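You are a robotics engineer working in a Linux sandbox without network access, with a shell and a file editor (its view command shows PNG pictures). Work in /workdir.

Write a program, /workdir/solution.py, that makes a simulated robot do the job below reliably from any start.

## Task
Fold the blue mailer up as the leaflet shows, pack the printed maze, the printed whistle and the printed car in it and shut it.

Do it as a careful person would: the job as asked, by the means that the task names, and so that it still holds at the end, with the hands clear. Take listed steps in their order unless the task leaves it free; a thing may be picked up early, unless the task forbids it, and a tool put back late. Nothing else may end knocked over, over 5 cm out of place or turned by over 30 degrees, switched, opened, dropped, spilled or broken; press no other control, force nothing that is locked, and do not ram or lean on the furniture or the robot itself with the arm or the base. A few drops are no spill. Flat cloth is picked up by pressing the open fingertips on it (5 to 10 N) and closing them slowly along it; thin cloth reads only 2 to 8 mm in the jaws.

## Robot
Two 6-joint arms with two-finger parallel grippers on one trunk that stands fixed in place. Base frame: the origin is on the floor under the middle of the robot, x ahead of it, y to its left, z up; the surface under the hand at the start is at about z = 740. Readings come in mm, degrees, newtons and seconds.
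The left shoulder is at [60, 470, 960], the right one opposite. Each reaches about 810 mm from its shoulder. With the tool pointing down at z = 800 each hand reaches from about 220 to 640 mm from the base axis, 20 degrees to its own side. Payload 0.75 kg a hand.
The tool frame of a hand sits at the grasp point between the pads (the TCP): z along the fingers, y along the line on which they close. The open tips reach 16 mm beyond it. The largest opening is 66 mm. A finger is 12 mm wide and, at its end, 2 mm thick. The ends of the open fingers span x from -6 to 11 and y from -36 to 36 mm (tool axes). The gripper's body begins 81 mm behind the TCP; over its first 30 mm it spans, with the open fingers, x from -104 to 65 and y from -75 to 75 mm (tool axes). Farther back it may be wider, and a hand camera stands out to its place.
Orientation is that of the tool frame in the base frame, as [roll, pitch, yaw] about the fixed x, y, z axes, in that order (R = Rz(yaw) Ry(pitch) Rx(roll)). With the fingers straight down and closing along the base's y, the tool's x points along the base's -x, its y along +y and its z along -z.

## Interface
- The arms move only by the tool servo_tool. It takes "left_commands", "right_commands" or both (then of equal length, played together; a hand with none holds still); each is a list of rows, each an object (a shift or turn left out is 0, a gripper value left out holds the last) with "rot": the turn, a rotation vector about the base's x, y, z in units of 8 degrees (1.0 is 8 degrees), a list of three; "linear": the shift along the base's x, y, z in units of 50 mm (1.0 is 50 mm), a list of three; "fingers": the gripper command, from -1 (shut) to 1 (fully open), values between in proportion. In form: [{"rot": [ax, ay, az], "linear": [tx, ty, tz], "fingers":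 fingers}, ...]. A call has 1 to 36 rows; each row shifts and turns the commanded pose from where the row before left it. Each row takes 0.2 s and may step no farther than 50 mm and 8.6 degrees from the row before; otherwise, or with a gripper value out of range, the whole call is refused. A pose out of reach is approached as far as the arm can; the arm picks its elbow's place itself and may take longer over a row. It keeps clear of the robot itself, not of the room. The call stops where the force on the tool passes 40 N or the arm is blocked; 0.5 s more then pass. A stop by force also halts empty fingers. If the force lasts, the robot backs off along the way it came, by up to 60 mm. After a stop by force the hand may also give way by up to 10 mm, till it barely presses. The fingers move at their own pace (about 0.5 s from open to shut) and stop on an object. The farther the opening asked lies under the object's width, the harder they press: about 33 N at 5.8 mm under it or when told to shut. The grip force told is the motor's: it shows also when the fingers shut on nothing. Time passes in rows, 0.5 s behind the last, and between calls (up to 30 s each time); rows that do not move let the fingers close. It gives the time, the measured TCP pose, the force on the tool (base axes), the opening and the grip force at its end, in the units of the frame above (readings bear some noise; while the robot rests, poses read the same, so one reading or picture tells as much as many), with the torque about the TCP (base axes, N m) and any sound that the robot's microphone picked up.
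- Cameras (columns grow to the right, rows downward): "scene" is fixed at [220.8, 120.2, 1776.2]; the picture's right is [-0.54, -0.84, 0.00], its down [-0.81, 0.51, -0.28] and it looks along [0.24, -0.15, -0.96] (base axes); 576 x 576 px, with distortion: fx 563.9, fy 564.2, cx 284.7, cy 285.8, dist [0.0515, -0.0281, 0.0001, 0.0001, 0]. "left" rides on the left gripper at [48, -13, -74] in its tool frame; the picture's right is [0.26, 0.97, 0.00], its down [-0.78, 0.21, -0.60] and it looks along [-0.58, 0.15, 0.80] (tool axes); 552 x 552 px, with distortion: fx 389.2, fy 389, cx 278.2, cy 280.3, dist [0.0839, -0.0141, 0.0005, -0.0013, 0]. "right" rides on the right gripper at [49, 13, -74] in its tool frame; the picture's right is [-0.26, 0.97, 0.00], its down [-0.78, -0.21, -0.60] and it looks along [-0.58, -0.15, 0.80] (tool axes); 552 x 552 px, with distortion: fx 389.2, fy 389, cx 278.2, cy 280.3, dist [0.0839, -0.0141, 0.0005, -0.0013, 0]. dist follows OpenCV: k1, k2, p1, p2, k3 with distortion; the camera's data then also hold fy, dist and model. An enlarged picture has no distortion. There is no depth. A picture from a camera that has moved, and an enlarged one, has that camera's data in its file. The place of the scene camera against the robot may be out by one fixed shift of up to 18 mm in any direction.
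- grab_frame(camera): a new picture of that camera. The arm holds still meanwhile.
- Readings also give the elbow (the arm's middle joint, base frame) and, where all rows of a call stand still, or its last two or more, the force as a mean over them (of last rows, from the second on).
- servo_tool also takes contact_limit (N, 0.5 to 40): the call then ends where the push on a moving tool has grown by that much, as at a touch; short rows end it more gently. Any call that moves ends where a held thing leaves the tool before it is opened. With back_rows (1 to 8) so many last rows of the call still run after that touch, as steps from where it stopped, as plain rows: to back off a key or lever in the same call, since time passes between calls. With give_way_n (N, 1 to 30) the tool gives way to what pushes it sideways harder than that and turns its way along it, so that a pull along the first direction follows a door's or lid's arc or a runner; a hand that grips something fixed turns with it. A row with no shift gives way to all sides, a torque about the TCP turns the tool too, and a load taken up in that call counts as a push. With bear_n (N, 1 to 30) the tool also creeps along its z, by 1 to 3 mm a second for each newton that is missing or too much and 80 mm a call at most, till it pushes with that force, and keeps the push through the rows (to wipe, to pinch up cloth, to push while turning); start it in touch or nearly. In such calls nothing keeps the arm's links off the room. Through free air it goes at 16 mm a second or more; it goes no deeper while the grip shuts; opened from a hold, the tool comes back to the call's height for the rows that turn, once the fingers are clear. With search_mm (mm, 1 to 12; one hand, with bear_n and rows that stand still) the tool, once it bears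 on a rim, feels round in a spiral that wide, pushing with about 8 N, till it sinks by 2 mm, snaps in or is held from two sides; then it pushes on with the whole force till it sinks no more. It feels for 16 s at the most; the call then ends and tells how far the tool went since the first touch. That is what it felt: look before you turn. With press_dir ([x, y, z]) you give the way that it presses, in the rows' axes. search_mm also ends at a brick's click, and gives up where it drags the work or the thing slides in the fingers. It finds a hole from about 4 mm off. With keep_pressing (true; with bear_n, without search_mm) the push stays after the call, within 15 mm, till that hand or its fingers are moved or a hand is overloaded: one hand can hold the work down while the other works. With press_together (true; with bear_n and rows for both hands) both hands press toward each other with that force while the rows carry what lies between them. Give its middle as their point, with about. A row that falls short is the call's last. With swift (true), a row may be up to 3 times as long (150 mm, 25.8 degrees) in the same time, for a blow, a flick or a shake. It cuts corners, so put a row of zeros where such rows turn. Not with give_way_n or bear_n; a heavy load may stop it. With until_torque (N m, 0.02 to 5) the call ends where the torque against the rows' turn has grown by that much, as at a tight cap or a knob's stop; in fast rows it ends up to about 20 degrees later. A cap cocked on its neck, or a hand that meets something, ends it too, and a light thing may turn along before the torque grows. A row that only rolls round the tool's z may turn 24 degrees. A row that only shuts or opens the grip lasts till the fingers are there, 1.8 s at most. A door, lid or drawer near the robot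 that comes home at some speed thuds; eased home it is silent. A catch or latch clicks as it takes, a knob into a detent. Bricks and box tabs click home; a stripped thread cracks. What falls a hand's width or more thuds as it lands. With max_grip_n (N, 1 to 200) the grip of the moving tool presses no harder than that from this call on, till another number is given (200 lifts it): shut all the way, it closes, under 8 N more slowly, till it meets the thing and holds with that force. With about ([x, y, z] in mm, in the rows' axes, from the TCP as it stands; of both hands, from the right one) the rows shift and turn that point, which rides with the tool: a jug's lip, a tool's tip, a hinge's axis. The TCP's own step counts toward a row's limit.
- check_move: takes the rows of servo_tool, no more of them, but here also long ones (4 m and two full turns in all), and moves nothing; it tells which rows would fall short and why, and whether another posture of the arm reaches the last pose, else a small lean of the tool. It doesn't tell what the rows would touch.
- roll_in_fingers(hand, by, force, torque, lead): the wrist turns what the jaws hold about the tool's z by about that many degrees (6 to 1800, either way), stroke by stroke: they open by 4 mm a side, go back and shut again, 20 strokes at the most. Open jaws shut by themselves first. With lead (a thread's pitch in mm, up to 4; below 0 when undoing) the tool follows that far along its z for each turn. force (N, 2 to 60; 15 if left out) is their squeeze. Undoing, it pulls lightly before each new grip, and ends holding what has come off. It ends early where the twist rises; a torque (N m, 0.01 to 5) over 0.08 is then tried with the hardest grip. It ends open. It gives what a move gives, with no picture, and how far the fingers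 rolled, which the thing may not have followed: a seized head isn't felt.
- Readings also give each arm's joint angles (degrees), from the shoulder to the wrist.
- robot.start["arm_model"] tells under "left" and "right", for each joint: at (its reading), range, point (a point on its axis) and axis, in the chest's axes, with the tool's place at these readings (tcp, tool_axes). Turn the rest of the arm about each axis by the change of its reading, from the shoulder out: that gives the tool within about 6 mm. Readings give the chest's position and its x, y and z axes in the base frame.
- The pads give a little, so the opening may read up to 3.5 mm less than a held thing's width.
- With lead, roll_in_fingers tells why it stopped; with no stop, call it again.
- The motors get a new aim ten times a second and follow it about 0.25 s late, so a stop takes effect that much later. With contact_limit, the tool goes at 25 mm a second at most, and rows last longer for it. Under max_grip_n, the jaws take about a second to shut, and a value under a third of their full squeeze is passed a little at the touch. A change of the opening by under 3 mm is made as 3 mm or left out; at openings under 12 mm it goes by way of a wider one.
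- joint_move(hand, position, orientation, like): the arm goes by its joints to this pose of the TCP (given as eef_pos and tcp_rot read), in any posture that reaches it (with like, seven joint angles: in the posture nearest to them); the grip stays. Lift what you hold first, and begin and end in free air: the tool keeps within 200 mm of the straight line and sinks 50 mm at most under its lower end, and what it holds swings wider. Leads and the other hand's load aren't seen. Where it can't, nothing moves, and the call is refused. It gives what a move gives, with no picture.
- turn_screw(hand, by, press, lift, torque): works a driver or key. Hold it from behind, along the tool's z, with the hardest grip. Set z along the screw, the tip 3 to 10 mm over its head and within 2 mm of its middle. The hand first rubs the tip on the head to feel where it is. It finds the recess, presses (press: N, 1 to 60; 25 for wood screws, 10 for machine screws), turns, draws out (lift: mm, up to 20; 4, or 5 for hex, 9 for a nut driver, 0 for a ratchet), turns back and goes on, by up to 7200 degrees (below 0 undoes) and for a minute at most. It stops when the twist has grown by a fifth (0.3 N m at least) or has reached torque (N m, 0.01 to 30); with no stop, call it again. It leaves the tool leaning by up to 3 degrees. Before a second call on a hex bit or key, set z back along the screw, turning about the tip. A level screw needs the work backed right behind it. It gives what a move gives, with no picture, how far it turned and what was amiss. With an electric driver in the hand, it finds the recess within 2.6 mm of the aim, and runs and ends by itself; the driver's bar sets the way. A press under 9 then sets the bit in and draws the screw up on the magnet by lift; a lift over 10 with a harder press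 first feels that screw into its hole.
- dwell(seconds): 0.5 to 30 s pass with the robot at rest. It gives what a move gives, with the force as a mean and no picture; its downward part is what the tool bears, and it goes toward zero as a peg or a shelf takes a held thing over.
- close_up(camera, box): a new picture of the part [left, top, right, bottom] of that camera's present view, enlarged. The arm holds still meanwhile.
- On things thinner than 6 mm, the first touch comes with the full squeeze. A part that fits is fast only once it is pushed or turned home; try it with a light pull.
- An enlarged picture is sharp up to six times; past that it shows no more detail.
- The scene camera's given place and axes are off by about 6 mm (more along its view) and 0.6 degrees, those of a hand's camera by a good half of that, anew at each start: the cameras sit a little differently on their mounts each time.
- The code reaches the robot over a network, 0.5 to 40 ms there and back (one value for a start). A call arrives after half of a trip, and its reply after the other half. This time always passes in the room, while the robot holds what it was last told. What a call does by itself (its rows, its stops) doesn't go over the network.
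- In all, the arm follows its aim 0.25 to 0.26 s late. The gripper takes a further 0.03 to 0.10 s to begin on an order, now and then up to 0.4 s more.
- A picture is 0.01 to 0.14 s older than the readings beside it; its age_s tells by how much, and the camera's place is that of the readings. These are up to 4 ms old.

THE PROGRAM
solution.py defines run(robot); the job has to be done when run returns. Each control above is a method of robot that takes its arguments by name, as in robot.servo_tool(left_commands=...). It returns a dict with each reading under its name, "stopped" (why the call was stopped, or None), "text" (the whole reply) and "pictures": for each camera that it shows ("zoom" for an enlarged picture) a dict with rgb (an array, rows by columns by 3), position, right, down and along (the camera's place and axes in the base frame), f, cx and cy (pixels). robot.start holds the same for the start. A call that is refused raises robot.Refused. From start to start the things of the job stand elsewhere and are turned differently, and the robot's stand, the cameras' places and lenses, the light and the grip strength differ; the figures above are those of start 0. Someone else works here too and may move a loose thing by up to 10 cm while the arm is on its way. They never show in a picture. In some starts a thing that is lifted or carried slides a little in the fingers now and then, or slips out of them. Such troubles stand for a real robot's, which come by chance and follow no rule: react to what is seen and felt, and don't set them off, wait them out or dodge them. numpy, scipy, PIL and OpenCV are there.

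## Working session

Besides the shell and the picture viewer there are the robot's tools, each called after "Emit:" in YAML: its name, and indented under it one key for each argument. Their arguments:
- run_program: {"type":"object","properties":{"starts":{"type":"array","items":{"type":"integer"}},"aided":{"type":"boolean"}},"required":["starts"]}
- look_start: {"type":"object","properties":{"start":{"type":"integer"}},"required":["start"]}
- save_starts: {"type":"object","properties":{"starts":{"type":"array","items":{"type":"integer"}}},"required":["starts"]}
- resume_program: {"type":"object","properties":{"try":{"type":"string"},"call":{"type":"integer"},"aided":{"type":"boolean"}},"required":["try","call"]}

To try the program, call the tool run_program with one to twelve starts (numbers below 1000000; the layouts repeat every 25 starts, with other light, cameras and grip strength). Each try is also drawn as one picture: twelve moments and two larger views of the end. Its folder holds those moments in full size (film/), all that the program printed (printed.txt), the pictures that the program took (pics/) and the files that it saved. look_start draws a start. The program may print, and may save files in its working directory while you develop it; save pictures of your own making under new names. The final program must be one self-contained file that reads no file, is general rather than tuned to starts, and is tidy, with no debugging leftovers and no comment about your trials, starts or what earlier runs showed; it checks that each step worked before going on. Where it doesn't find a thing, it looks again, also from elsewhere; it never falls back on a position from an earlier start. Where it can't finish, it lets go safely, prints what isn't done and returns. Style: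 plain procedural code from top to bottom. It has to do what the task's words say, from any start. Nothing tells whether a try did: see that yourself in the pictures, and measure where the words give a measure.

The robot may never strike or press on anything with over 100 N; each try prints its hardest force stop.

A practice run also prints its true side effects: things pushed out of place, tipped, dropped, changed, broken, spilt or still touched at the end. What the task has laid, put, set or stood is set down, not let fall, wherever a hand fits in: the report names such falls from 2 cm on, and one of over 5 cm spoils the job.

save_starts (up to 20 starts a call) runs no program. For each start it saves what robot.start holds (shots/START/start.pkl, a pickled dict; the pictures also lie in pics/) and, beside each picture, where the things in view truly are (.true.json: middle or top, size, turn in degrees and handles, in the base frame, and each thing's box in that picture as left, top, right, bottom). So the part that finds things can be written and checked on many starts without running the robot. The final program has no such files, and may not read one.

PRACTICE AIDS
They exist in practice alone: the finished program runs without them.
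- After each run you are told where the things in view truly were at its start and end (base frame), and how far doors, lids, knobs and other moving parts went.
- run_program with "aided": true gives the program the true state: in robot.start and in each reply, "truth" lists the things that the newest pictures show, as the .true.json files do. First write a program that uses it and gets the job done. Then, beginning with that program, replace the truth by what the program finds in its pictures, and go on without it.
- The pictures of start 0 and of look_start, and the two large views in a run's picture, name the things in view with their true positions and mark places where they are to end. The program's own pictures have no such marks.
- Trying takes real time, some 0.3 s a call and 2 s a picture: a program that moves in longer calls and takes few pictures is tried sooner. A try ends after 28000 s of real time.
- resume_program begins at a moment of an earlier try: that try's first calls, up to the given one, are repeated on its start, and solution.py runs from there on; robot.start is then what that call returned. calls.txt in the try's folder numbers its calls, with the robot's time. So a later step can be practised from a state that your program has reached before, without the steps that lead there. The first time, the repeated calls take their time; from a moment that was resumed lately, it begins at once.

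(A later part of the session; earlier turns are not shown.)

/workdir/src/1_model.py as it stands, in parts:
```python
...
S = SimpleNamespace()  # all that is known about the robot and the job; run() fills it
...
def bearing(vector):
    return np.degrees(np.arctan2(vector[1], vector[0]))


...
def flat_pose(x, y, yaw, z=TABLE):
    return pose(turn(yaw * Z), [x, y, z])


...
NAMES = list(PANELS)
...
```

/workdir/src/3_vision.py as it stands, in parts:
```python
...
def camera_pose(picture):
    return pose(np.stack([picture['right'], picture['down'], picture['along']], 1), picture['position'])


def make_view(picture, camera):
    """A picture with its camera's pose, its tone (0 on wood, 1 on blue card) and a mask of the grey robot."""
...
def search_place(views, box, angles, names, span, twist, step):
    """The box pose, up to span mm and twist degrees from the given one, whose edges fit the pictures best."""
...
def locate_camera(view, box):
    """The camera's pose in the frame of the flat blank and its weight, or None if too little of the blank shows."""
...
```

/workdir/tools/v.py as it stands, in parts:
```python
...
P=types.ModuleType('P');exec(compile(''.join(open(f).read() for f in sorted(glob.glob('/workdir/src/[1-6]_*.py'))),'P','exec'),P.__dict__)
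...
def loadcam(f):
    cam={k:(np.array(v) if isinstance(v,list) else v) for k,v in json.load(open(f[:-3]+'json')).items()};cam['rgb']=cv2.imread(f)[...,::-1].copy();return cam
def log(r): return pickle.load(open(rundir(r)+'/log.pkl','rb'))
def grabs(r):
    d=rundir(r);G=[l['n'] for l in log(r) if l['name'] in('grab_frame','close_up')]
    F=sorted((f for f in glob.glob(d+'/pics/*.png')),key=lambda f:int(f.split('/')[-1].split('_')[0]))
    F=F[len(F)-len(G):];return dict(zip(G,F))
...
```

```bash
cd /workdir; cat src/3_vision.py
```

```text
# ---------------------------------------------------------------- seeing the mailer

def camera_pose(picture):
    return pose(np.stack([picture['right'], picture['down'], picture['along']], 1), picture['position'])


def make_view(picture, camera):
    """A picture with its camera's pose, its tone (0 on wood, 1 on blue card) and a mask of the grey robot."""
    rgb = cv2.GaussianBlur(picture['rgb'].astype(np.float32), (0, 0), 0.7)
    blueness = (rgb[..., 2] - rgb[..., 0]) / (rgb[..., 2] + rgb[..., 0] + 12)
    card = np.median(np.r_[blueness[blueness > 0.15], [0.35] * 500])
    wood = np.median(np.r_[blueness[(blueness < -0.18) & (rgb[..., 0] > 90)], [-0.33] * 500])
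    tone = np.clip((blueness - wood) / (card - wood), 0, 1)
    grey = ((tone > 0.17) & (tone < 0.62)).astype(np.uint8)
    robot = cv2.dilate(cv2.morphologyEx(grey, cv2.MORPH_OPEN, np.ones((9, 9))), np.ones((7, 7)))
    lens = np.array([[picture['f'], 0, picture['cx']], [0, picture.get('fy', picture['f']), picture['cy']], [0, 0, 1]])
    return SimpleNamespace(rgb=rgb, tone=tone, robot=robot, camera=camera, lens=lens,
                           dist=np.array(picture.get('dist', np.zeros(5)), float))


def hand_view(hand):
    picture = call('grab_frame', camera=hand)['pictures'][hand]
    q = inverse(hand, read_pose(hand))
    view = make_view(picture, forward(hand, q + S.offsets[hand] - S.slack[hand] * S.drift[hand]) @ S.mount[hand])
    view.q, view.drift = q, S.drift[hand]
    return view


def scene_view():
    picture = call('grab_frame', camera='scene')['pictures']['scene']
    return make_view(picture, camera_pose(picture))


def project(view, points, camera=None):
    camera = view.camera if camera is None else camera
    local = (points - camera[:3, 3]) @ camera[:3, :3]
    xy = local[..., :2] / np.maximum(local[..., 2:], 1)
    square = np.minimum((xy ** 2).sum(-1, keepdims=True), 2)
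    xy = xy * (1 + view.dist[0] * square + view.dist[1] * square ** 2) + (
        2 * xy * (xy @ view.dist[[3, 2]])[..., None] + square * view.dist[[3, 2]])
    return xy * view.lens.diagonal()[:2] + view.lens[:2, 2]


def sample(image, pixels, outside=0):
    return map_coordinates(image, [pixels[..., 1], pixels[..., 0]], order=1, cval=outside)


def distance_to_card(eye, points, frames):
    """How far from the eye the rays through the points first meet card."""
    origin = np.einsum('kj,kji->ki', eye - frames[:, :3, 3], frames[:, :3, :3])[:, None]
    rays = unit(points - eye) @ frames[:, :3, :3]
    length = -origin[..., 2] / (rays[..., 2] + 1e-9)
    met = (panel_at(origin + length[..., None] * rays) == np.arange(len(frames))[:, None]) & (length > 0)
    return np.where(met, length, np.inf).min(0, initial=np.inf)


def visible_edges(view, frames, names=NAMES):
    """Where the picture should turn from blue to not blue: at the outline and beside the brown cut edges."""
    chosen = np.isin(EDGE_PANEL, [NAMES.index(name) for name in names])
    owner, eye = EDGE_PANEL[chosen], view.camera[:3, 3]
    middle = place_points(frames, owner, EDGE_POINT[chosen])
    outward = place_points(frames, owner, EDGE_NORMAL[chosen], True)
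    to_eye, face = unit(eye - middle), frames[owner, :3, 2]
    side = np.sign((face * to_eye).sum(1))[:, None]
    across = np.cross(np.cross(face, outward), to_eye)
    weight, facing = norm(across, axis=1), (outward * to_eye).sum(1)
    across = unit(across) * np.sign((across * (outward * abs((face * to_eye).sum(1))[:, None]
                                               - side * face * facing[:, None])).sum(1))[:, None]
    near, far = middle + side * face * CARD / 2, middle - side * face * CARD / 2
    stripe = EDGE_CUT[chosen] & (facing > 0.35 * weight)
    inside = distance_to_card(eye, near - 2.5 * across, frames)
    beyond = distance_to_card(eye, np.where(facing[:, None] > 0, far, near) + 3 * across, frames)
    reach = norm(eye - middle, axis=1)
    seen = (inside > reach - 4) & ((middle - eye) @ view.camera[:3, 2] > 40) & (weight > 0.3)
    use = np.r_[seen & np.isfinite(inside) & (stripe | np.isinf(beyond)),
                seen & stripe & np.isfinite(beyond) & (beyond > reach + 4)]
    points, across = np.r_[near, far][use], np.r_[across, -across][use]
    pixels = project(view, points)
    along = project(view, points + np.cross(across, unit(eye - points))) - pixels
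    normals = unit(along[:, ::-1] * [1, -1])
    normals *= np.sign(((project(view, points + across) - pixels) * normals).sum(1))[:, None]
    local = np.r_[EDGE_POINT[chosen] + side * Z * CARD / 2, EDGE_POINT[chosen] - side * Z * CARD / 2][use]
    return SimpleNamespace(owner=np.r_[owner, owner][use], local=local, points=points, pixels=pixels,
                           normals=normals, weight=np.r_[weight, weight][use])


def edge_match(view, pixels, normals, slack):
    """For each expected edge, 1 if one is there within slack pixels, 0 if not; and whether it is in plain view."""
    blurred = view.__dict__.setdefault('blurred', {})
    if slack not in blurred:
        disc = cv2.getStructuringElement(cv2.MORPH_ELLIPSE, (2 * slack - 1, 2 * slack - 1))
        blue = np.clip((view.tone - 0.5) / 0.3, 0, 1)
        blurred[slack] = [cv2.GaussianBlur(image, (0, 0), slack / 3) for image in (blue, 1 - cv2.erode(blue, disc))]
    blue, not_blue = blurred[slack]
    in_view = sample(view.robot, pixels, 1) == 0
    return sample(blue, pixels - slack * normals) * sample(not_blue, pixels) * in_view, in_view


def edge_score(view, edges, slack, pixels=None):
    match, in_view = edge_match(view, edges.pixels if pixels is None else pixels, edges.normals, slack)
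    return (match - 0.25 * in_view) @ edges.weight


def slack_pixels(view, box, millimetres):
    return int(np.ceil(1 + millimetres * view.lens[0, 0] / norm(view.camera[:3, 3] - box[:3, 3])))


def search_place(views, box, angles, names, span, twist, step):
    """The box pose, up to span mm and twist degrees from the given one, whose edges fit the pictures best."""
    shifts = np.mgrid[-span:span + 1:step, -span:span + 1:step, 0:1].reshape(3, -1).T
    yaws = np.arange(-twist, twist + 0.1, step / 3)
    scores = np.zeros((len(yaws), len(shifts)))
    for view in views:
        edges = visible_edges(view, panel_frames(box, angles), names)
        every = slice(None, None, 1 + len(edges.points) * scores.size // 4000000)
        edges = SimpleNamespace(**{key: value[every] for key, value in vars(edges).items()})
        for row, yaw in zip(scores, yaws):
            points = (edges.points - box[:3, 3]) @ turn(yaw * Z).T + box[:3, 3]
            row += edge_score(view, edges, slack_pixels(view, box, 0.8 * step), project(view, points + shifts[:, None]))
    row, column = np.unravel_index(scores.argmax(), scores.shape)
    return shift(shifts[column]) @ box @ flat_pose(0, 0, yaws[row], 0)


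def search_angle(views, box, angles, name, low, high):
    """The fold angle between low and high whose edges fit the pictures best."""
    values = np.arange(low, high + 0.1, 1.5 if name in ('back', 'lid') else 2.5)
    scores = [sum(edge_score(view, visible_edges(view, frames), slack_pixels(view, box, 2.5)) for view in views)
              for frames in (panel_frames(box, {**angles, name: value}) for value in values)]
    return values[np.argmax(scores - 0.02 * abs(values - angles[name]))]


def locate_edges(image, pixels, normals, reach):
    """The steepest fall of the image along each normal: where it is and how steep."""
    steps = np.arange(-reach - 1, reach + 1.01, 0.25)
    profile = sample(image, pixels[:, None] + steps[:, None] * normals[:, None], np.nan)
    fall = np.nan_to_num(profile[:, :-8] - profile[:, 8:])
    best = (fall * (1 - 0.3 * (steps[4:-4] / reach) ** 2)).argmax(1)
    inner = (best > 0) & (best < fall.shape[1] - 1)
    return pixels + steps[best + 4, None] * normals, fall[np.arange(len(best)), best] * inner


def measured_edges(view, frames, reach):
    """The expected edges that the picture shows, with the pixels at which it shows them."""
    edges = visible_edges(view, frames)
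    edges.pixels, fall = locate_edges(view.tone, edges.pixels, edges.normals, reach)
    good = (fall > 0.22) & (sample(view.robot, edges.pixels, 1) == 0) & (
        sample(view.tone, edges.pixels - 2 * edges.normals) > 0.7)
    return SimpleNamespace(**{key: value[good] for key, value in vars(edges).items()})


def edge_errors(view, edges, points, camera=None):
    return ((project(view, points, camera) - edges.pixels) * edges.normals).sum(1) * edges.weight


def refine(views, box, angles):
    """Fit the box pose and all fold angles to the edges; each camera may be a little out of place."""
    first = np.array([angles[name] for name in NAMES[1:]])
    spread = np.r_[4, 4, 1.5, np.where(abs(first) < 4, 1.0, 3.0), [0.3] * 3 * len(views)]

    def state(x):
        return box @ flat_pose(*x[:3], 0), dict(zip(NAMES[1:], first + x[3:len(NAMES) + 2]))

    def errors(x):
        frames = panel_frames(*state(x))
        return np.concatenate([edge_errors(view, edges, place_points(frames, edges.owner, edges.local) + misplaced)
                               for view, edges, misplaced in zip(views, found, x[len(NAMES) + 2:].reshape(-1, 3))])

    x = np.zeros(len(spread))
    for reach in (8, 5, 3):
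        found = [measured_edges(view, panel_frames(*state(x)), reach) for view in views]
        x = least_squares(lambda x: np.r_[soften(errors(x), reach / 4) / 2, x / spread], x, max_nfev=8).x
    return state(x)


def soften(errors, scale):
    """Errors whose squares grow only slowly beyond scale, so that stray edges count little."""
    return np.sign(errors) * scale * np.sqrt(np.log1p((errors / scale) ** 2))


def fit_quality(views, box, angles, names=NAMES):
    """The share of the expected edges that the pictures show, and how many were expected."""
    shown = expected = 0
    for view in views:
        edges = visible_edges(view, panel_frames(box, angles), names)
        match, in_view = edge_match(view, edges.pixels, edges.normals, slack_pixels(view, box, 2))
        shown, expected = shown + (match > 0.3).sum(), expected + in_view.sum()
    return shown / (expected + 5), expected


def track(views, ranges):
    """Update the box pose and the fold angles. ranges: panels that may have moved much, and between which angles."""
    moved = [n for name in ranges for n in carried_by(name)]
    steady = [name for name in NAMES if name not in moved]
    for searches in ([(12, 4, 3)], [(120, 32, 8), (9, 4, 3)]):
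        box, angles = S.box, dict(S.angles)
        for search in searches:
            box = search_place(views, box, angles, steady, *search)
        for name, (low, high) in ranges.items():
            angles[name] = search_angle(views, box, angles, name, low, high)
        box, angles = refine(views, box, angles)
        share, expected = fit_quality(views, box, angles)
        if share > 0.6 and expected > 30:
            S.box, S.angles = box, angles
            return True
    return False


def view_pose(hand, target, leaning, distance):
    """The hand pose from which its camera sees the target above the fingers."""
    rotation = tilt(hand, *leaning)
    sight = apply(S.mount[hand], distance * unit([0, -0.22, 1]))
    return pose(rotation, target - rotation @ sight)


WATCH = [(10, 0, 225), (35, 10, 200), (20, 20, 150), (60, 5, 85), (35, 5, 90), (70, 10, 140), (45, 20, 45), (15, 25, 0)]


def information(hand, tips, states, other_arm):
    """What a picture from this pose would tell about the small changes between the first state and the others."""
    view = SimpleNamespace(**{**vars(S.bare_view[hand]), 'camera': tips @ S.mount[hand]})
    edges = visible_edges(view, states[0])
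    free = (sample(view.robot, edges.pixels, 1) == 0) & (cKDTree(project(view, other_arm)).query(edges.pixels)[0] > 20)
    slopes = np.array([edge_errors(view, edges, place_points(frames, edges.owner, edges.local)) * free
                       for frames in states[1:]])
    return slopes @ slopes.T


def choose_views(hand, names, distance):
    """The two hand poses that best show where the mailer is and how far the named panels are folded."""
    frames, tree, other = panel_frames(S.box, S.angles), obstacles(hand), OTHER[hand]
    states = [frames] + [panel_frames(S.box @ flat_pose(*change, 0), S.angles) for change in (U, V, Z / 2)] + [
        panel_frames(S.box, {**S.angles, name: S.angles[name] + 2}) for name in names]
    other_arm = arm_cloud(other, S.goal[other], opening(other))[::4]
    middle = apply(S.box, [0, 30 * SIDE[hand], 30])
    targets = [middle] + [(middle + 3 * apply(frames[NAMES.index(name)], np.r_[PANELS[name][3].mean(0), 0])) / 4
                          for name in names[:2]]
    options = []
    for target in targets:
        for leaning in WATCH:
            for aside in (0, 40, 80, 130):
                tips = view_pose(hand, target + aside * SIDE[hand] * V, leaning, distance)
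                if reachable(hand, tips, 6) and clearance(hand, tips, OPEN, tree) > 28:
                    options.append((tips, leaning, information(hand, tips, states, other_arm)))
                    break
    known = np.eye(len(states) - 1) / 10
    pairs = [(np.trace(inv(known + a[2] + b[2])) * (1 + gap(a[0], b[0])[1] / 200), a[0], b[0])
             for a in options for b in options if a[1] < b[1]]
    if not pairs:
        raise Setback('no view of the mailer')
    return sorted(min(pairs, key=lambda pair: pair[0])[1:], key=lambda tips: gap(S.goal[hand], tips)[1])


def look(hand, ranges=None):
    """See how the mailer stands, with one hand's camera from two places; if in doubt, look from elsewhere too."""
    views = []
    for distance in (300, 400):
        for tips in choose_views(hand, list(ranges or {}), distance):
            fly_out(hand, tips, OPEN)
            views.append(hand_view(hand))
        if track(views, ranges or {}):
            return
    raise Setback('the mailer is not where it was')


# ---------------------------------------------------------------- calibration on the flat blank

FINGER_LINES = np.array([[(8.5, 1.1, -0.1), (14.5, 14.4, -30.1)], [(6.1, -0.1, -1.6), (-4.9, 0.1, -2.5)],
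                         [(-0.5, -0.25, -0.3), (-11.1, 2.7, -30.3)]])  # the outline of a finger near its tip
FINGER_INWARD = np.array([(-1, 0, 0), (0, 1, -1), (1, 1, 0)])
CALIBRATION_VIEWS = [((0, 0, 180), 330), ((25, -15, 235), 250), ((45, 5, 170), 240), ((15, 15, 120), 330),
                     ((65, 0, 90), 250), ((30, 30, 45), 330), ((50, 15, 0), 250), ((10, 20, -10), 240)]


def find_blank():
    """Find the flat blank in the scene picture; failing that, from above with the hands too."""
    views = [scene_view()]
    for hand in (None, 'right', 'left'):
        if hand:
            jump(hand, view_pose(hand, np.array([340, 40 * SIDE[hand] - 60, TABLE]), (10, 0, 200), 480))
            views.append(hand_view(hand))
            jump(hand, rest_pose(hand))
        for view in views:
            for yaw in (0, -40, 40):
                box = search_place([view], flat_pose(310, -100, yaw), S.angles, NAMES, 180, 24, 9)
                box = search_place([view], box, S.angles, NAMES, 9, 4, 3)
                fit = locate_camera(view, box)
                if fit and fit.share > 0.75 and fit.count > 150:
                    return box
    raise GiveUp('the flat mailer was not found')


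def locate_camera(view, box):
    """The camera's pose in the frame of the flat blank and its weight, or None if too little of the blank shows."""
    given, frames = view.camera, panel_frames(box, S.angles)
    x = np.zeros(6)
    for reach in (14, 8, 5, 3):
        edges = measured_edges(view, frames, reach)
        result = least_squares(lambda x: np.r_[
            soften(edge_errors(view, edges, edges.points, given @ small_pose(x)), reach / 4), x[:3] / 25, x[3:] / 6], x)
        x = result.x
        view.camera = given @ small_pose(x)
    share, expected = fit_quality([view], box, S.angles)
    found, view.camera = view.camera, given
    if share < 0.6 or expected < 40:
        return None
    spread = inv(result.jac.T @ result.jac) + np.diag([0.5] * 3 + [0.07] * 3) ** 2
    return SimpleNamespace(camera=inv(box) @ found, weight=np.linalg.cholesky(inv(spread)).T,
                           share=share, count=len(edges.points))


def finger_edges(views, mount):
    """Points on the outline of the open fingers, and where the pictures show them."""
    view, colour = views[0], np.mean([abs(view.rgb[..., 2] - view.rgb[..., 0]) for view in views], 0)
    shares = np.linspace(0.15, 0.85, 8)[:, None, None]
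    points = (FINGER_LINES[:, 0] + shares * (FINGER_LINES[:, 1] - FINGER_LINES[:, 0])).reshape(-1, 3) + OPEN / 2 * V
    points, along, inward = (np.r_[rows, rows * [1, -1, 1]] for rows in (
        points, np.tile(FINGER_LINES[:, 1] - FINGER_LINES[:, 0], (8, 1)), np.tile(FINGER_INWARD, (8, 1))))
    pixels = project(view, points, mount)
    normals = unit((project(view, points + along / 100, mount) - pixels)[:, ::-1] * [1, -1])
    normals *= np.sign(((project(view, points + inward / 10, mount) - pixels) * normals).sum(1))[:, None]
    pixels, fall = locate_edges(colour, pixels, normals, 14)
    return SimpleNamespace(points=points, pixels=pixels, normals=normals, weight=1.0 * (fall > 8))


def solve_calibration(sightings):
    """Joint offsets, joint slack, camera mounts and the blank's pose that explain all sightings together."""
    spread = np.r_[np.tile([3] * 6 + [0.03, 0.03, 0.08, 0.08, 0.08, 0.25] + [3.5, 3.5, 5, 0.4, 0.4, 0.4], 2), 20, 20, 3]
    given, box, fingers = dict(S.mount), S.box, {}

    def errors(x):
        rows = [x / spread]
        to_box = inv(box @ flat_pose(*x[36:], 0))
        for hand, values in zip(SIDE, x[:36].reshape(2, 18)):
            mount = given[hand] @ small_pose(values[12:])
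            for view, fit in sightings[hand]:
                error = inv(fit.camera) @ to_box @ forward(hand, view.q + values[:6] - values[6:12] * view.drift) @ mount
                rows.append(soften(fit.weight @ np.r_[error[:3, 3], turn_vector(error[:3, :3])], 3))
            if fingers:
                rows.append(soften(edge_errors(sightings[hand][0][0], fingers[hand], fingers[hand].points, mount), 2) / 3)
        return np.concatenate(rows)

    x = np.zeros(len(spread))
    for _ in range(3):
        x = least_squares(errors, x, x_scale=spread, max_nfev=25).x
        misfit = np.mean(abs(errors(x)[len(x):]))
        for hand, values in zip(SIDE, x[:36].reshape(2, 18)):
            S.offsets[hand], S.slack[hand], S.mount[hand] = values[:6], values[6:12], given[hand] @ small_pose(values[12:])
            fingers[hand] = finger_edges([view for view, _ in sightings[hand]], S.mount[hand])
    S.box = box @ flat_pose(*x[36:], 0)
    return misfit


def sight_blank(hand, leaning, distance):
    """One calibration picture, from as near to the wanted place as the arm gets."""
    middle, tree = apply(S.box, 50 * U), obstacles(hand)
    for aside, ahead in sorted(((aside, ahead) for aside in range(40, 200, 20) for ahead in (0, 40, 80)), key=sum):
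        tips = view_pose(hand, middle + [ahead, aside * SIDE[hand], 0], leaning, distance)
        if reachable(hand, tips, 8) and clearance(hand, tips, OPEN, tree) >= 40:
            fly(hand, tips, OPEN)
            view = hand_view(hand)
            box = search_place([view], S.box, S.angles, NAMES, 60, 12, 6)
            fit = locate_camera(view, box)
            return [(view, fit)] if fit else []
    return []


def calibrate():
    """The arms' readings are degrees off; find by how much from pictures of the blank, whose shape is known."""
    for _ in range(4):
        S.box, sightings = find_blank(), {}
        for hand in SIDE:
            sightings[hand] = [sighting for view in CALIBRATION_VIEWS for sighting in sight_blank(hand, *view)]
            park(hand)
        if min(len(found) for found in sightings.values()) >= 5 and is_at(find_blank(), 10, 3):
            misfit = solve_calibration(sightings)
            for hand, found in sightings.items():
                S.goal[hand], view = true_pose(hand), found[0][0]
                S.bare_view[hand] = SimpleNamespace(lens=view.lens, dist=view.dist,
                                                    robot=np.min([view.robot for view, _ in found], 0))
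            if misfit < 1.2:
                return
    raise GiveUp('the arms could not be calibrated')
```

```bash
cd /workdir; cat src/5_toys.py; cat runs/080*start18/out.txt; cat runs/080*start18/printed.txt | tail -20
```

```text
# ---------------------------------------------------------------- the toys

TOY_WIDTH = {'car': 26, 'whistle': 26, 'maze': 44}  # between the jaws
TOY_SLOT = {'car': (12, -52), 'whistle': (12, 52), 'maze': (12, 0)}  # (u, v) in the box, in the order of packing
WAITING_SPOTS = [(455, 350), (535, 350), (375, 350), (530, 270)]  # on the table, clear of the folding
SURVEY_SPOTS = [(490, 220), (370, 270), (560, 120), (470, 340), (300, 150), (420, 60), (300, -100), (520, -60)]
PACKING_LEAN = 20


def toy_masks(view):
    """The pixels of each toy, by its colour against that of the wood."""
    red, green, blue = np.moveaxis(np.log(view.rgb + 6), 2, 0)
    wood = (view.tone < 0.1) & (view.rgb[..., 0] > 90)
    greenness, blueness = (channel - red - np.median(np.r_[(channel - red)[wood], [usual] * 500])
                           for channel, usual in ((green, -0.25), (blue, -0.7)))
    lit = view.rgb.max(2) > 30
    return {'car': lit & (greenness < -0.35), 'whistle': lit & (greenness > 0.42) & (green > blue + 0.2),
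            'maze': lit & (greenness - blueness > 0.18) & (abs(greenness) < 0.22)}


def toys_in(view):
    """Each toy in view: the point to grip it by, the bearing of its length, and its footprint."""
    grid = np.moveaxis(np.mgrid[150:720, -400:460, 0:1][..., 0], 0, -1) + (TABLE + 11) * Z
    pixels = project(view, grid).astype(np.float32)
    pixels[(grid - view.camera[:3, 3]) @ view.camera[:3, 2] < 40] = -9
    toys = {}
    for name, mask in toy_masks(view).items():
        plan = cv2.remap(mask.astype(np.uint8), pixels[..., 0], pixels[..., 1], cv2.INTER_NEAREST)
        plan = cv2.morphologyEx(cv2.morphologyEx(plan, cv2.MORPH_CLOSE, np.ones((5, 5))), cv2.MORPH_OPEN, np.ones((4, 4)))
        outlines = [outline for outline in cv2.findContours(plan, cv2.RETR_EXTERNAL, cv2.CHAIN_APPROX_NONE)[0]
                    if 300 < cv2.contourArea(outline) < 4500]
        if not outlines:
            continue
        outline = max(outlines, key=cv2.contourArea)
        points = grid[outline[:, 0, 1], outline[:, 0, 0], :2].astype(np.float32)
        middle, size, heading = cv2.minAreaRect(points)
        heading += 90 * (size[1] > size[0])
        if name == 'whistle':
            depth = cv2.distanceTransform(cv2.drawContours(0 * plan, [outline], 0, 1, -1), cv2.DIST_L2, 5)
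            middle = grid[depth > depth.max() - 1.5].mean(0)[:2]
            heading = bearing(points[norm(points - middle, axis=1) > 24].sum(0)
                              - middle * (norm(points - middle, axis=1) > 24).sum())
        toys[name] = SimpleNamespace(place=np.array(middle), heading=heading, outline=points[::3], size=sorted(size))
    return toys


def look_down(spot, distance):
    """Note the toys that the left hand's camera sees from above a spot."""
    tree = obstacles('left')
    for higher in (0, 60, 120, 180):
        for out, near, yaw in ((0, 24, -10), (10, 24, 0), (0, 24, -35), (25, 10, 60), (10, 0, 180)):
            tips = view_pose('left', np.r_[spot, TABLE], (out, near, yaw), distance + higher)
            if reachable('left', tips, 5) and clearance('left', tips, OPEN, tree) > 20:
                fly('left', tips, OPEN)
                seen = toys_in(hand_view('left'))
                S.toys.update(seen)
                return seen
    return {}


def find_toy(name):
    """See a toy from right above: where it was last seen, or else wherever a search finds it."""
    for spot in ([S.toys[name].place] if name in S.toys else []) + SURVEY_SPOTS:
        distance = 240 if name in S.toys else 400
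        for _ in range(4):
            toy = look_down(spot, distance).get(name)
            if toy is None:
                S.toys.pop(name, None)
                break
            if distance < 300 and norm(toy.place - spot) < 20:
                return toy
            spot, distance = toy.place, 240
    raise GiveUp(f'the {name} was not found')


def toy_grip(place, heading, lean, floor=0):
    """The left hand on a toy, jaws across the heading, leaning back along it."""
    rotation = turn(heading * Z) @ tilt('left', 0, lean, 0)
    return back(pose(rotation, np.r_[place, TABLE + floor + 10]), -5 / cos(lean))


def grips(name, toy, leans, askew):
    """The ways to take a toy, as (heading, lean), that the arm reaches with room to spare; the roomiest first."""
    tree, found = obstacles('left'), []
    others = [other.outline for key, other in S.toys.items() if key != name]
    neighbours = cKDTree(np.concatenate(others + [np.zeros((1, 2))]))
    for heading in [toy.heading + a + b for a in range(0, 360, 90 if name == 'maze' else 180) for b in askew]:
        for lean in leans:
            tips = toy_grip(toy.place, heading, lean)
            fingers = apply(tips, np.outer([-1, 1], (TOY_WIDTH[name] / 2 + 11) * V))[:, :2]
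            room = min(neighbours.query(fingers)[0].min() + 2, 16, clearance('left', tips, None, tree, toy.place[0]))
            if room > 6 and all(reachable('left', up(tips, height), 4) for height in (0, 50)):
                found.append((abs(lean) / 20 + abs(inverse('left', tips)[5] + 100) / 100 - room, heading, lean))
    return [(heading, lean) for _, heading, lean in sorted(found)]


def take(name, tips):
    """Grip a toy and lift it just over the others."""
    fly('left', up(tips, 50), TOY_WIDTH[name] + 16, tips[0, 3])
    go('left', [up(tips, 12)], 12)
    go('left', [tips], 4)
    stay('left', jaws=0)
    stay('left')
    S.carrying, S.trail['left'] = True, [tips]
    go('left', [up(tips, 32)], 8)
    check_grip(name)


def check_grip(name):
    if opening('left') < 10:
        raise Setback(f'the {name} is not in the fingers')


def set_down(name, tips, approach):
    """Lower a toy till it rests, open the fingers and leave along the approach."""
    check_grip(name)
    S.carrying, S.toys[name].place = False, tips[:2, 3]
    way_out('left', approach)
    go('left', [blend(tips, approach, 10 / gap(tips, approach)[0])], 10)
    go('left', [up(tips, -1.5)], 3)
    stay('left', 3, jaws=min(max(opening('left'), TOY_WIDTH[name]) + 11, OPEN))
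    go('left', [approach], 12)


def put_back():
    """Return a toy that is still in the fingers to where it was taken from."""
    if S.carrying:
        S.carrying = False
        if opening('left') > 10:
            retreat('left')
        way_out('left', back(S.goal['left'], 50))


def is_waiting(name):
    """Whether a toy lies clear of the folding, in a way that it can be packed from."""
    toy = S.toys[name]
    return toy.place[1] > (250 if toy.place[0] > 470 else 315) and bool(grips(name, toy, [PACKING_LEAN], [0]))


def set_aside(name):
    """Move a toy to a free waiting spot, turned for packing."""
    toy = find_toy(name)
    if is_waiting(name):
        return
    spots = [spot for spot in WAITING_SPOTS
             if all(norm(other.place - spot) > 68 for key, other in S.toys.items() if key != name)]
    for heading, lean in grips(name, toy, (0, 20, -20, -35, -45), (0, 25, -25, 50, -50) if name == 'whistle' else [0]):
        start = toy_grip(toy.place, heading, lean)
        turns = (25 - toy.heading + np.arange(-720, 721, 90 if name == 'maze' else 180))
        for spot, twist in ((spot, twist) for spot in spots for twist in sorted(turns, key=abs)[:2]):
            end = toy_grip(spot, heading + twist, lean)
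            way = [toy_grip(toy.place + share * (spot - toy.place), heading + share * twist, lean)
                   for share in np.linspace(0, 1, 16)]
            if is_free([up(tips, 32) for tips in way] + [end], toy.place[0]):
                take(name, start)
                go('left', [up(tips, 32) for tips in way[1:]], 20)
                set_down(name, end, up(end, 55))
                find_toy(name)
                return
    raise Setback(f'no way to move the {name}')


def is_free(way, far=0):
    """Whether the left hand can follow a way without its wrist winding up or its body meeting anything."""
    tree, rolls = obstacles('left'), [inverse('left', tips)[5] for tips in way]
    return abs(np.diff(rolls)).max() < 90 and all(clearance('left', tips, None, tree, far) > 6 for tips in way)


def is_packed(name):
    if name not in S.toys:
        return False
    outline = apply(inv(S.box), np.c_[S.toys[name].outline, np.full(len(S.toys[name].outline), TABLE)])
    return bool((abs(outline[:, :2]).max(0) < (60, 86)).all())


def pack(name):
    """Carry a toy low over the table to the tray, lift it over the left wall and set it on the floor."""
    let_go()
    park('right')
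    toy = find_toy(name)
    if is_packed(name):
        return
    if not is_waiting(name):
        set_aside(name)
        return
    heading, lean = grips(name, toy, [PACKING_LEAN], [0])[0]
    u, v = TOY_SLOT[name]
    u -= 8 * cos(heading - toy.heading) * (name == 'whistle')
    ahead = bearing(S.box[:2, 0])
    slot = toy_grip(apply(S.box, [u, v, 0])[:2], ahead, lean, CARD + abs(v) / 15)
    slot[:3, :3] = turn(in_base('left', v * 0.27 * U)) @ slot[:3, :3]  # lean away from the near side wall
    over = up(toy_grip(apply(S.box, [0, 0.6 * v, 0])[:2], ahead, lean), HEIGHT + 26)
    beside = toy_grip(apply(S.box, [-10, 165, 0])[:2], ahead, lean)
    entry = back(slot, 65)
    take(name, toy_grip(toy.place, heading, lean))
    play({'left': joint_way('left', S.goal['left'], [up(toy_grip((410, 290), ahead + 10, lean), 34)])})
    go('left', [up(beside, 32)], 25)
    check_grip(name)
    go('left', [up(beside, HEIGHT + 26), over, entry], 25)
    set_down(name, slot, entry)
    go('left', [up(entry, 45)], 12)
    find_toy(name)


== step 0 call 2 t 3 real 1
GIVEUP the arms could not be calibrated
Not done: the arms could not be calibrated
```

```bash
cd /workdir; ls runs/080*start18/ runs/080*start18/pics | head -100 | tr '\n' ' '; echo; head -50 runs/080*start18/calls.txt | cut -c1-150; cat tools/g.py; cat tools/t_cal.py | head -50
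```

```text
runs/080_start18/: calls.txt film film.png log.pkl out.txt pics printed.txt snaps.pkl solution.py views.pkl  runs/080_start18/pics: 000_left.json 000_left.png 000_right.json 000_right.png 000_scene.json 000_scene.png 003_scene.json 003_scene.png 005_right.json 005_right.png 009_left.json 009_left.png 011_left.json 011_left.png 014_left.json 014_left.png 016_left.json 016_left.png 020_left.json 020_left.png 022_left.json 022_left.png 026_right.json 026_right.png 029_right.json 029_right.png 031_right.json 031_right.png 034_right.json 034_right.png 036_right.json 036_right.png 040_right.json 040_right.png 043_scene.json 043_scene.png 045_right.json 045_right.png 050_left.json 050_left.png 052_left.json 052_left.png 055_left.json 055_left.png 057_left.json 057_left.png 061_left.json 061_left.png 063_left.json 063_left.png 067_right.json 067_right.png 069_right.json 069_right.png 072_right.json 072_right.png 074_right.json 074_right.png 077_right.json 077_right.png 081_right.json 081_right.png 084_scene.json 084_scene.png 086_right.json 086_right.png 090_left.json 090_left.png 092_left.json 092_left.png 094_left.json 094_left.png 097_left.json 097_left.png 101_left.json 101_left.png 103_left.json 103_left.png 107_right.json 107_right.png 109_right.json 109_right.png 111_right.json 111_right.png 114_right.json 114_right.png 116_right.json 
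1 1.3 s joint_move
2 3.3 s joint_move
3 3.3 s grab_frame
4 6.7 s joint_move
5 6.7 s grab_frame
6 8.2 s joint_move
7 15.1 s servo_tool
8 15.1 s grab_frame
9 18.5 s servo_tool
10 18.6 s grab_frame
11 21.6 s servo_tool
12 21.7 s grab_frame
13 26.1 s servo_tool
14 26.1 s grab_frame
15 34.6 s servo_tool
16 36.4 s servo_tool
17 36.4 s grab_frame
18 39.4 s servo_tool
19 39.4 s grab_frame
20 45.6 s servo_tool
21 48.0 s servo_tool
22 48.0 s grab_frame
23 51.5 s servo_tool
24 51.5 s grab_frame
25 54.6 s servo_tool
26 54.6 s grab_frame
27 59.1 s servo_tool
28 59.1 s grab_frame
29 62.7 s servo_tool
30 62.7 s grab_frame
31 71.6 s servo_tool
32 73.9 s servo_tool
33 73.9 s grab_frame
34 80.1 s servo_tool
35 80.2 s grab_frame
36 84.0 s joint_move
37 84.0 s grab_frame
38 85.5 s joint_move
39 92.9 s servo_tool
40 93.0 s grab_frame
41 96.1 s servo_tool
42 96.2 s grab_frame
43 99.2 s servo_tool
44 99.2 s grab_frame
45 103.6 s servo_tool
46 103.7 s grab_frame
47 112.3 s servo_tool
48 114.0 s servo_tool
49 114.0 s grab_frame
50 116.9 s servo_tool
"""g.py RUN calls...: montage of pictures grabbed at these calls -> view/a.png"""
from v import *
g=grabs(sys.argv[1]);ns=[int(a) for a in sys.argv[2:]]
if len(ns)==2 and ns[1]<0: ns=[n for n in g if ns[0]<=n<=-ns[1]]
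ims=[]
for n in ns:
    im=cv2.resize(cv2.imread(g[n]),(450,450));cv2.putText(im,str(n),(5,18),0,.6,(0,255,255),2);ims.append(im)
c=min(3,len(ims));ims+=[ims[0]*0]*(-len(ims)%c)
cv2.imwrite('/workdir/view/a.png',np.vstack([np.hstack(ims[i:i+c]) for i in range(0,len(ims),c)]));print(ns)
import sys,time;sys.path.insert(0,'/workdir/tools')
import rd,dev
exec(''.join(open('/workdir/src/'+f).read() for f in ('1_model.py','2_motion.py','3_vision.py')))
np.set_printoptions(precision=1,suppress=True,linewidth=200)
for d in sys.argv[1:]:
    L,P=rd.loadrun(d);dev.S.update(L[0]['state']);B=dev.box();S.angles=dict.fromkeys(NAMES[1:],0.);S.offsets={h:np.zeros(6) for h in SIDE};S.slack=dict(S.offsets);S.mount={};sight={}
    t=time.time();pic=rd.loadcam(d+'/pics/000_scene.png');v=make_view(pic,camera_pose(pic))
    box=search_place([v],flat_pose(310,-100,0),S.angles,NAMES,180,24,9);box=search_place([v],box,S.angles,NAMES,9,4,3);f=locate_camera(v,box)
    print(d,'scene',(inv(B)@box)[:2,3],f and (round(f.share,2),f.count),'t %.1f'%(time.time()-t))
    S.box=B@flat_pose(8,-6,1,0);t=time.time()
    for h in SIDE:
        sight[h]=[];W=[l for l in P if l['name']=='grab_frame' and l['k']['camera']==h and l['read'][h+'_width']>60]
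        for l in W[1:10]:
            S.reading=l['read'];S.mount.setdefault(h,inv(read_pose(h))@camera_pose(l['cam']));q=inverse(h,read_pose(h))
            v=make_view(l['cam'],forward(h,q)@S.mount[h]);v.q=q;v.drift=l['state']['dir'][h]
            f=locate_camera(v,search_place([v],S.box,S.angles,NAMES,60,12,6));print(f and '%.2f/%d'%(f.share,f.count),end=' ')
            if f: sight[h].append((v,f))
        print()
    t1=time.time();M=dict(S.mount);m=solve_calibration(sight);E=inv(B)@S.box
    print('misfit %.2f'%m,'box',E[:2,3],'%.2f'%bearing(E[:2,0]),'t %.1f %.1f'%(t1-t,time.time()-t1))
    for h in SIDE: print('  ',S.offsets[h],S.slack[h],(inv(M[h])@S.mount[h])[:3,3])
```

```bash
cd /workdir; python3 tools/g.py 080,18 3 5 8 10 35 37; cat runs/080_start18/pics/000_scene.json | head -c 900
```

```text
[3, 5, 8, 10, 35, 37]
{"position": [125.6, -599.9, 1351.0], "right": [0.8658, -0.5005, 0.0], "down": [-0.3095, -0.5354, -0.7858], "along": [0.3933, 0.6803, -0.6184], "f": 672.6, "cx": 284.7, "cy": 285.8, "fy": 673.0, "dist": [0.0515, -0.0281, 0.0001, 0.0001, 0], "model": "radial", "age_s": 0.115}
```

View /workdir/view/a.png

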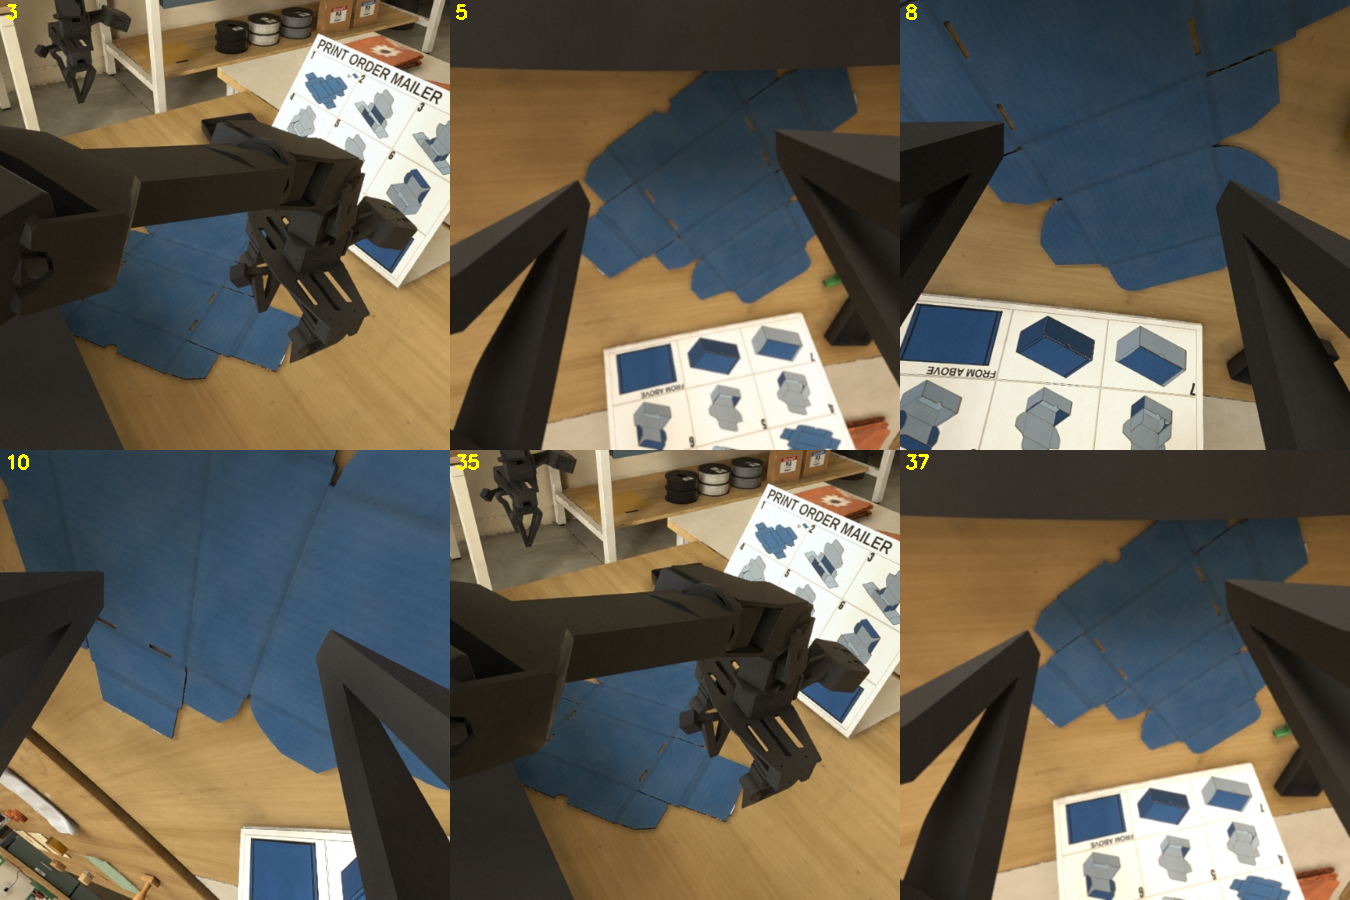

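```bash
cd /workdir; sed -n 1,40p tools/v.py; cat tools/sub.py
```

```text
"""shared dev helpers: load final sources as module P, reload tracker inputs of a run"""
import sys,glob,pickle,json,types,numpy as np,cv2
sys.path.insert(0,'/workdir');sys.path.insert(0,'/workdir/tools')
np.set_printoptions(precision=1,suppress=True,linewidth=200)
P=types.ModuleType('P');exec(compile(''.join(open(f).read() for f in sorted(glob.glob('/workdir/src/[1-6]_*.py'))),'P','exec'),P.__dict__)
def rundir(r): return glob.glob('/workdir/runs/%s'%(r.replace(',','_start') if ',' in r else r+'_*'))[0] if r else sorted(glob.glob('/workdir/runs/*'))[-1]
def loadcam(f):
    cam={k:(np.array(v) if isinstance(v,list) else v) for k,v in json.load(open(f[:-3]+'json')).items()};cam['rgb']=cv2.imread(f)[...,::-1].copy();return cam
def log(r): return pickle.load(open(rundir(r)+'/log.pkl','rb'))
def grabs(r):
    d=rundir(r);G=[l['n'] for l in log(r) if l['name'] in('grab_frame','close_up')]
    F=sorted((f for f in glob.glob(d+'/pics/*.png')),key=lambda f:int(f.split('/')[-1].split('_')[0]))
    F=F[len(F)-len(G):];return dict(zip(G,F))
def tracks(r,only=None):
    g=grabs(r);out=[]
    for t in pickle.load(open(rundir(r)+'/views.pkl','rb')):
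        if only and t['n'] not in only: continue
        ns=t.get('ns') or [n for n in g if n<=t['n']][-len(t['cams']):]
        t['files']=[g[n] for n in ns];t['run']=r;out.append(t)
    return out
def views(t): return [P.make_view(loadcam(f),c) for f,c in zip(t['files'],t['cams'])]
def short(n):
    p=n.split()
    if p[0] not in P.SIDE: return n
    return {'front ear':'earF','back ear':'earB'}.get(' '.join(p[1:]),p[1])+p[0][0].upper()
def overlay(v,box,ang,scale=1.5,img=None,col=(0,255,0)):
    if img is None: img=cv2.resize(np.clip(v.rgb[...,::-1]*1.2,0,255).astype(np.uint8),None,fx=scale,fy=scale,interpolation=cv2.INTER_CUBIC)
    e=P.visible_edges(v,P.panel_frames(box,ang));m,iv=P.edge_match(v,e.pixels,e.normals,P.slack_pixels(v,box,2))
    for p,a,b in zip(e.pixels,m,iv):
        if np.all(abs(p)<3000): cv2.circle(img,tuple(np.round((p+.5)*scale-.5).astype(int).tolist()),1,col if a>.3 else (0,0,255) if b else (128,128,128),-1)
    return img
if __name__=='__main__':
    r=sys.argv[1];rows=[]
    for t in tracks(r,[int(a) for a in sys.argv[2:]]):
        rows.append(np.hstack([overlay(v,*t['after'],scale=1.3) for v in views(t)[-2:]]))
    cv2.imwrite('/workdir/view/a.png',np.vstack(rows))
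import glob
def sub(p,a,b,n=1):
    p=glob.glob('/workdir/src/%s*'%p)[0];s=open(p).read();assert s.count(a)>=1,(p,a);open(p,'w').write(s.replace(a,b) if n==0 else s.replace(a,b,n))
def cut(p,a,b,new):
    p=glob.glob('/workdir/src/%s*'%p)[0];s=open(p).read();i=s.index(a);j=s.index(b,i+1) if b else len(s);open(p,'w').write(s[:i]+new+s[j:])
```

```bash
cd /workdir; cat > tools/cal2.py <<'E'
from v import *
r=sys.argv[1];g=grabs(r);L={l['n']:l for l in log(r)};S=P.S
S.angles=dict.fromkeys(P.NAMES[1:],0.);B=L[min(g)]['B'];print('true',B[:2,3],P.bearing(B[:2,0]))
box0=None
for n in [n for n in g if n<=int(sys.argv[2])]:
    pic=loadcam(g[n]);v=P.make_view(pic,P.camera_pose(pic));name=g[n].split('_')[-1][:-4]
    if name=='scene': continue
    best=None
    for yaw in (0,-40,40):
        box=P.search_place([v],P.flat_pose(310,-100,yaw),S.angles,P.NAMES,180,24,9);box=P.search_place([v],box,S.angles,P.NAMES,9,4,3);f=P.locate_camera(v,box)
        if f and f.share>.75 and (best is None): best=(box,f)
    if box0 is None: box0=best[0]
    box=P.search_place([v],box0,S.angles,P.NAMES,60,12,6);f=P.locate_camera(v,box)
    print(n,name,'wide',best and (best[0][:2,3],round(P.bearing(best[0][:2,0])),round(best[1].share,2),best[1].count),'narrow',box[:2,3],round(P.bearing(box[:2,0])),f and (round(f.share,2),f.count))
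E
python3 tools/cal2.py 080,18 38
```

```text
true [328.4 -47.1] 33.79665336963515
5 right wide (array([367., -82.]), 41, np.float64(0.88), 264) narrow [361. -70.] 39 (np.float64(0.88), 264)
8 left wide (array([292., -19.]), 27, np.float64(0.92), 160) narrow [313. -52.] 35 (np.float64(0.93), 161)
10 left wide (array([337., -40.]), 28, np.float64(0.91), 141) narrow [325. -58.] 37 (np.float64(0.91), 140)
12 left wide (array([331., -58.]), 40, np.float64(0.94), 155) narrow [331. -52.] 39 (np.float64(0.94), 156)
14 left wide (array([301., -19.]), 28, np.float64(0.9), 157) narrow [325. -52.] 37 (np.float64(0.9), 157)
17 left wide (array([331., -43.]), 36, np.float64(0.92), 263) narrow [331. -46.] 37 (np.float64(0.92), 263)
19 left wide (array([328., -43.]), 38, np.float64(0.91), 108) narrow [331. -46.] 39 (np.float64(0.91), 108)
22 right wide (array([346., -61.]), 38, np.float64(0.94), 167) narrow [349. -58.] 37 (np.float64(0.94), 167)
24 right wide None narrow [ 349. -142.] 33 None
26 right wide (array([271., -82.]), 53, np.float64(0.87), 137) narrow [ 307. -130.] 53 None
28 right wide (array([355., -58.]), 38, np.float64(0.91), 148) narrow [355. -58.] 37 (np.float64(0.91), 148)
30 right wide (array([331., -58.]), 38, np.float64(0.95), 279) narrow [331. -58.] 37 (np.float64(0.95), 279)
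33 right wide None narrow [325. -70.] 43 (np.float64(0.92), 158)
37 right wide (array([367., -79.]), 41, np.float64(0.88), 262) narrow [361. -70.] 39 (np.float64(0.88), 262)
```

```bash
cd /workdir; grep -h "cal misfit" runs/07[67]*/out.txt runs/080*/out.txt | cut -c1-130
```

```text
  cal misfit 0.29 [6, 6] [-0.9 -0.4  0.1  3.4 -2.   3.4] [-0.4  0.1 -0.2 -0.2 -0.6  0.2]
  cal misfit 0.41 [6, 6] [ 0.1  0.2 -0.8  0.3  0.4  0.6] [ 0.6  0.6 -0.7 -2.3  0.5  0.6]
  cal misfit 0.31 [6, 6] [ 0.1 -0.2  0.3  0.9 -0.9 -1. ] [-0.7 -0.1 -0.1  0.8  2.   2.8]
  cal misfit 0.39 [6, 5] [-1.9 -0.7  0.5  2.1  2.4  0.2] [ 1.7  0.4 -0.4 -2.4 -2.4 -2.1]
  cal misfit 0.35 [6, 6] [ 0.5  0.1 -0.4 -1.2  1.5  1.9] [-0.9 -0.3  0.2  2.9  0.8 -1. ]
  cal misfit 0.26 [6, 6] [ 0.7  0.3 -0.2 -2.7 -0.1 -0.8] [-0.4  0.1 -0.2  1.3 -0.3 -1. ]
  cal misfit 0.37 [6, 6] [-0.8  0.2  0.1 -0.9  0.8 -0.4] [ 0.4 -0.3 -0.   1.9 -3.1 -2.6]
  cal misfit 0.28 [6, 6] [-1.4 -0.6  0.9  2.5 -1.2  1.8] [ 1.   0.3 -0.5 -1.4 -2.1 -0.9]
  cal misfit 0.43 [6, 6] [-0.2 -0.1  0.2 -0.   0.2  5.7] [-1.4  0.  -0.8  4.3  1.4 -0.9]
  cal misfit 0.29 [6, 6] [ 0.1  0.1 -0.  -0.2  1.2  0.7] [ 0.3 -0.2  0.  -0.5  1.4  2.3]
  cal misfit 0.42 [6, 6] [-0.2  0.   0.1  0.3 -1.7 -1.9] [ 1.9  0.4 -0.9 -4.4 -1.6  4.5]
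  cal misfit 0.58 [6, 6] [ 0.8  0.5 -0.6 -2.  -1.2 -1.8] [ 0.3  0.5 -0.5 -1.8 -0.2  2.1]
  cal misfit 0.27 [6, 6] [ 1.2  0.8 -0.8 -2.6 -0.6 -1.5] [-0.6 -0.  -0.1  0.6  0.6 -3.4]
  cal misfit 0.38 [6, 6] [-1.  -0.1 -0.4  2.   2.3  1.2] [ 1.6  0.5 -0.3 -3.7 -1.1  1.4]
  cal misfit 0.39 [6, 6] [ 0.3  0.8 -1.  -1.8  0.7 -0.4] [ 1.7  0.6 -0.6 -5.  -0.6 -3.6]
  cal misfit 0.31 [6, 6] [ 1.7  0.5 -0.6 -3.5 -1.   3.4] [-1.2 -0.4  0.5  2.5  0.8 -0.4]
  cal misfit 0.34 [6, 6] [-0.9  0.1 -0.3  2.2 -0.2 -3.7] [ 0.7  0.6 -0.5 -2.8 -0.1  0.8]
  cal misfit 0.39 [6, 6] [ 1.1  0.5 -0.6 -1.8 -0.7 -1.5] [-1.  -0.2  0.5  0.6  1.4 -3.2]
  cal misfit 0.42 [6, 6] [-0.3 -0.4  0.4  2.4 -0.6 -1.3] [-2.5 -1.3  1.   6.3  1.3 -1.1]
  cal misfit 0.40 [6, 6] [ 1.7  0.6 -0.6 -5.2 -0.4  3. ] [ 0.9  0.2 -0.2 -2.3 -0.1 -0.3]
  cal misfit 0.41 [6, 6] [-0.6  0.2 -0.7  0.5  2.3 -0.8] [ 1.   0.5 -0.5 -1.9 -0.6 -3.9]
  cal misfit 0.30 [6, 6] [-0.2  0.3 -0.2 -0.6 -0.7 -0.1] [ 0.2  0.4 -0.4 -0.5 -1.3  0.6]
  cal misfit 0.41 [6, 6] [ 0.5  0.  -0.1 -1.7  1.  -0.9] [-1.1 -0.4  0.2  3.3  0.7  2.7]
```

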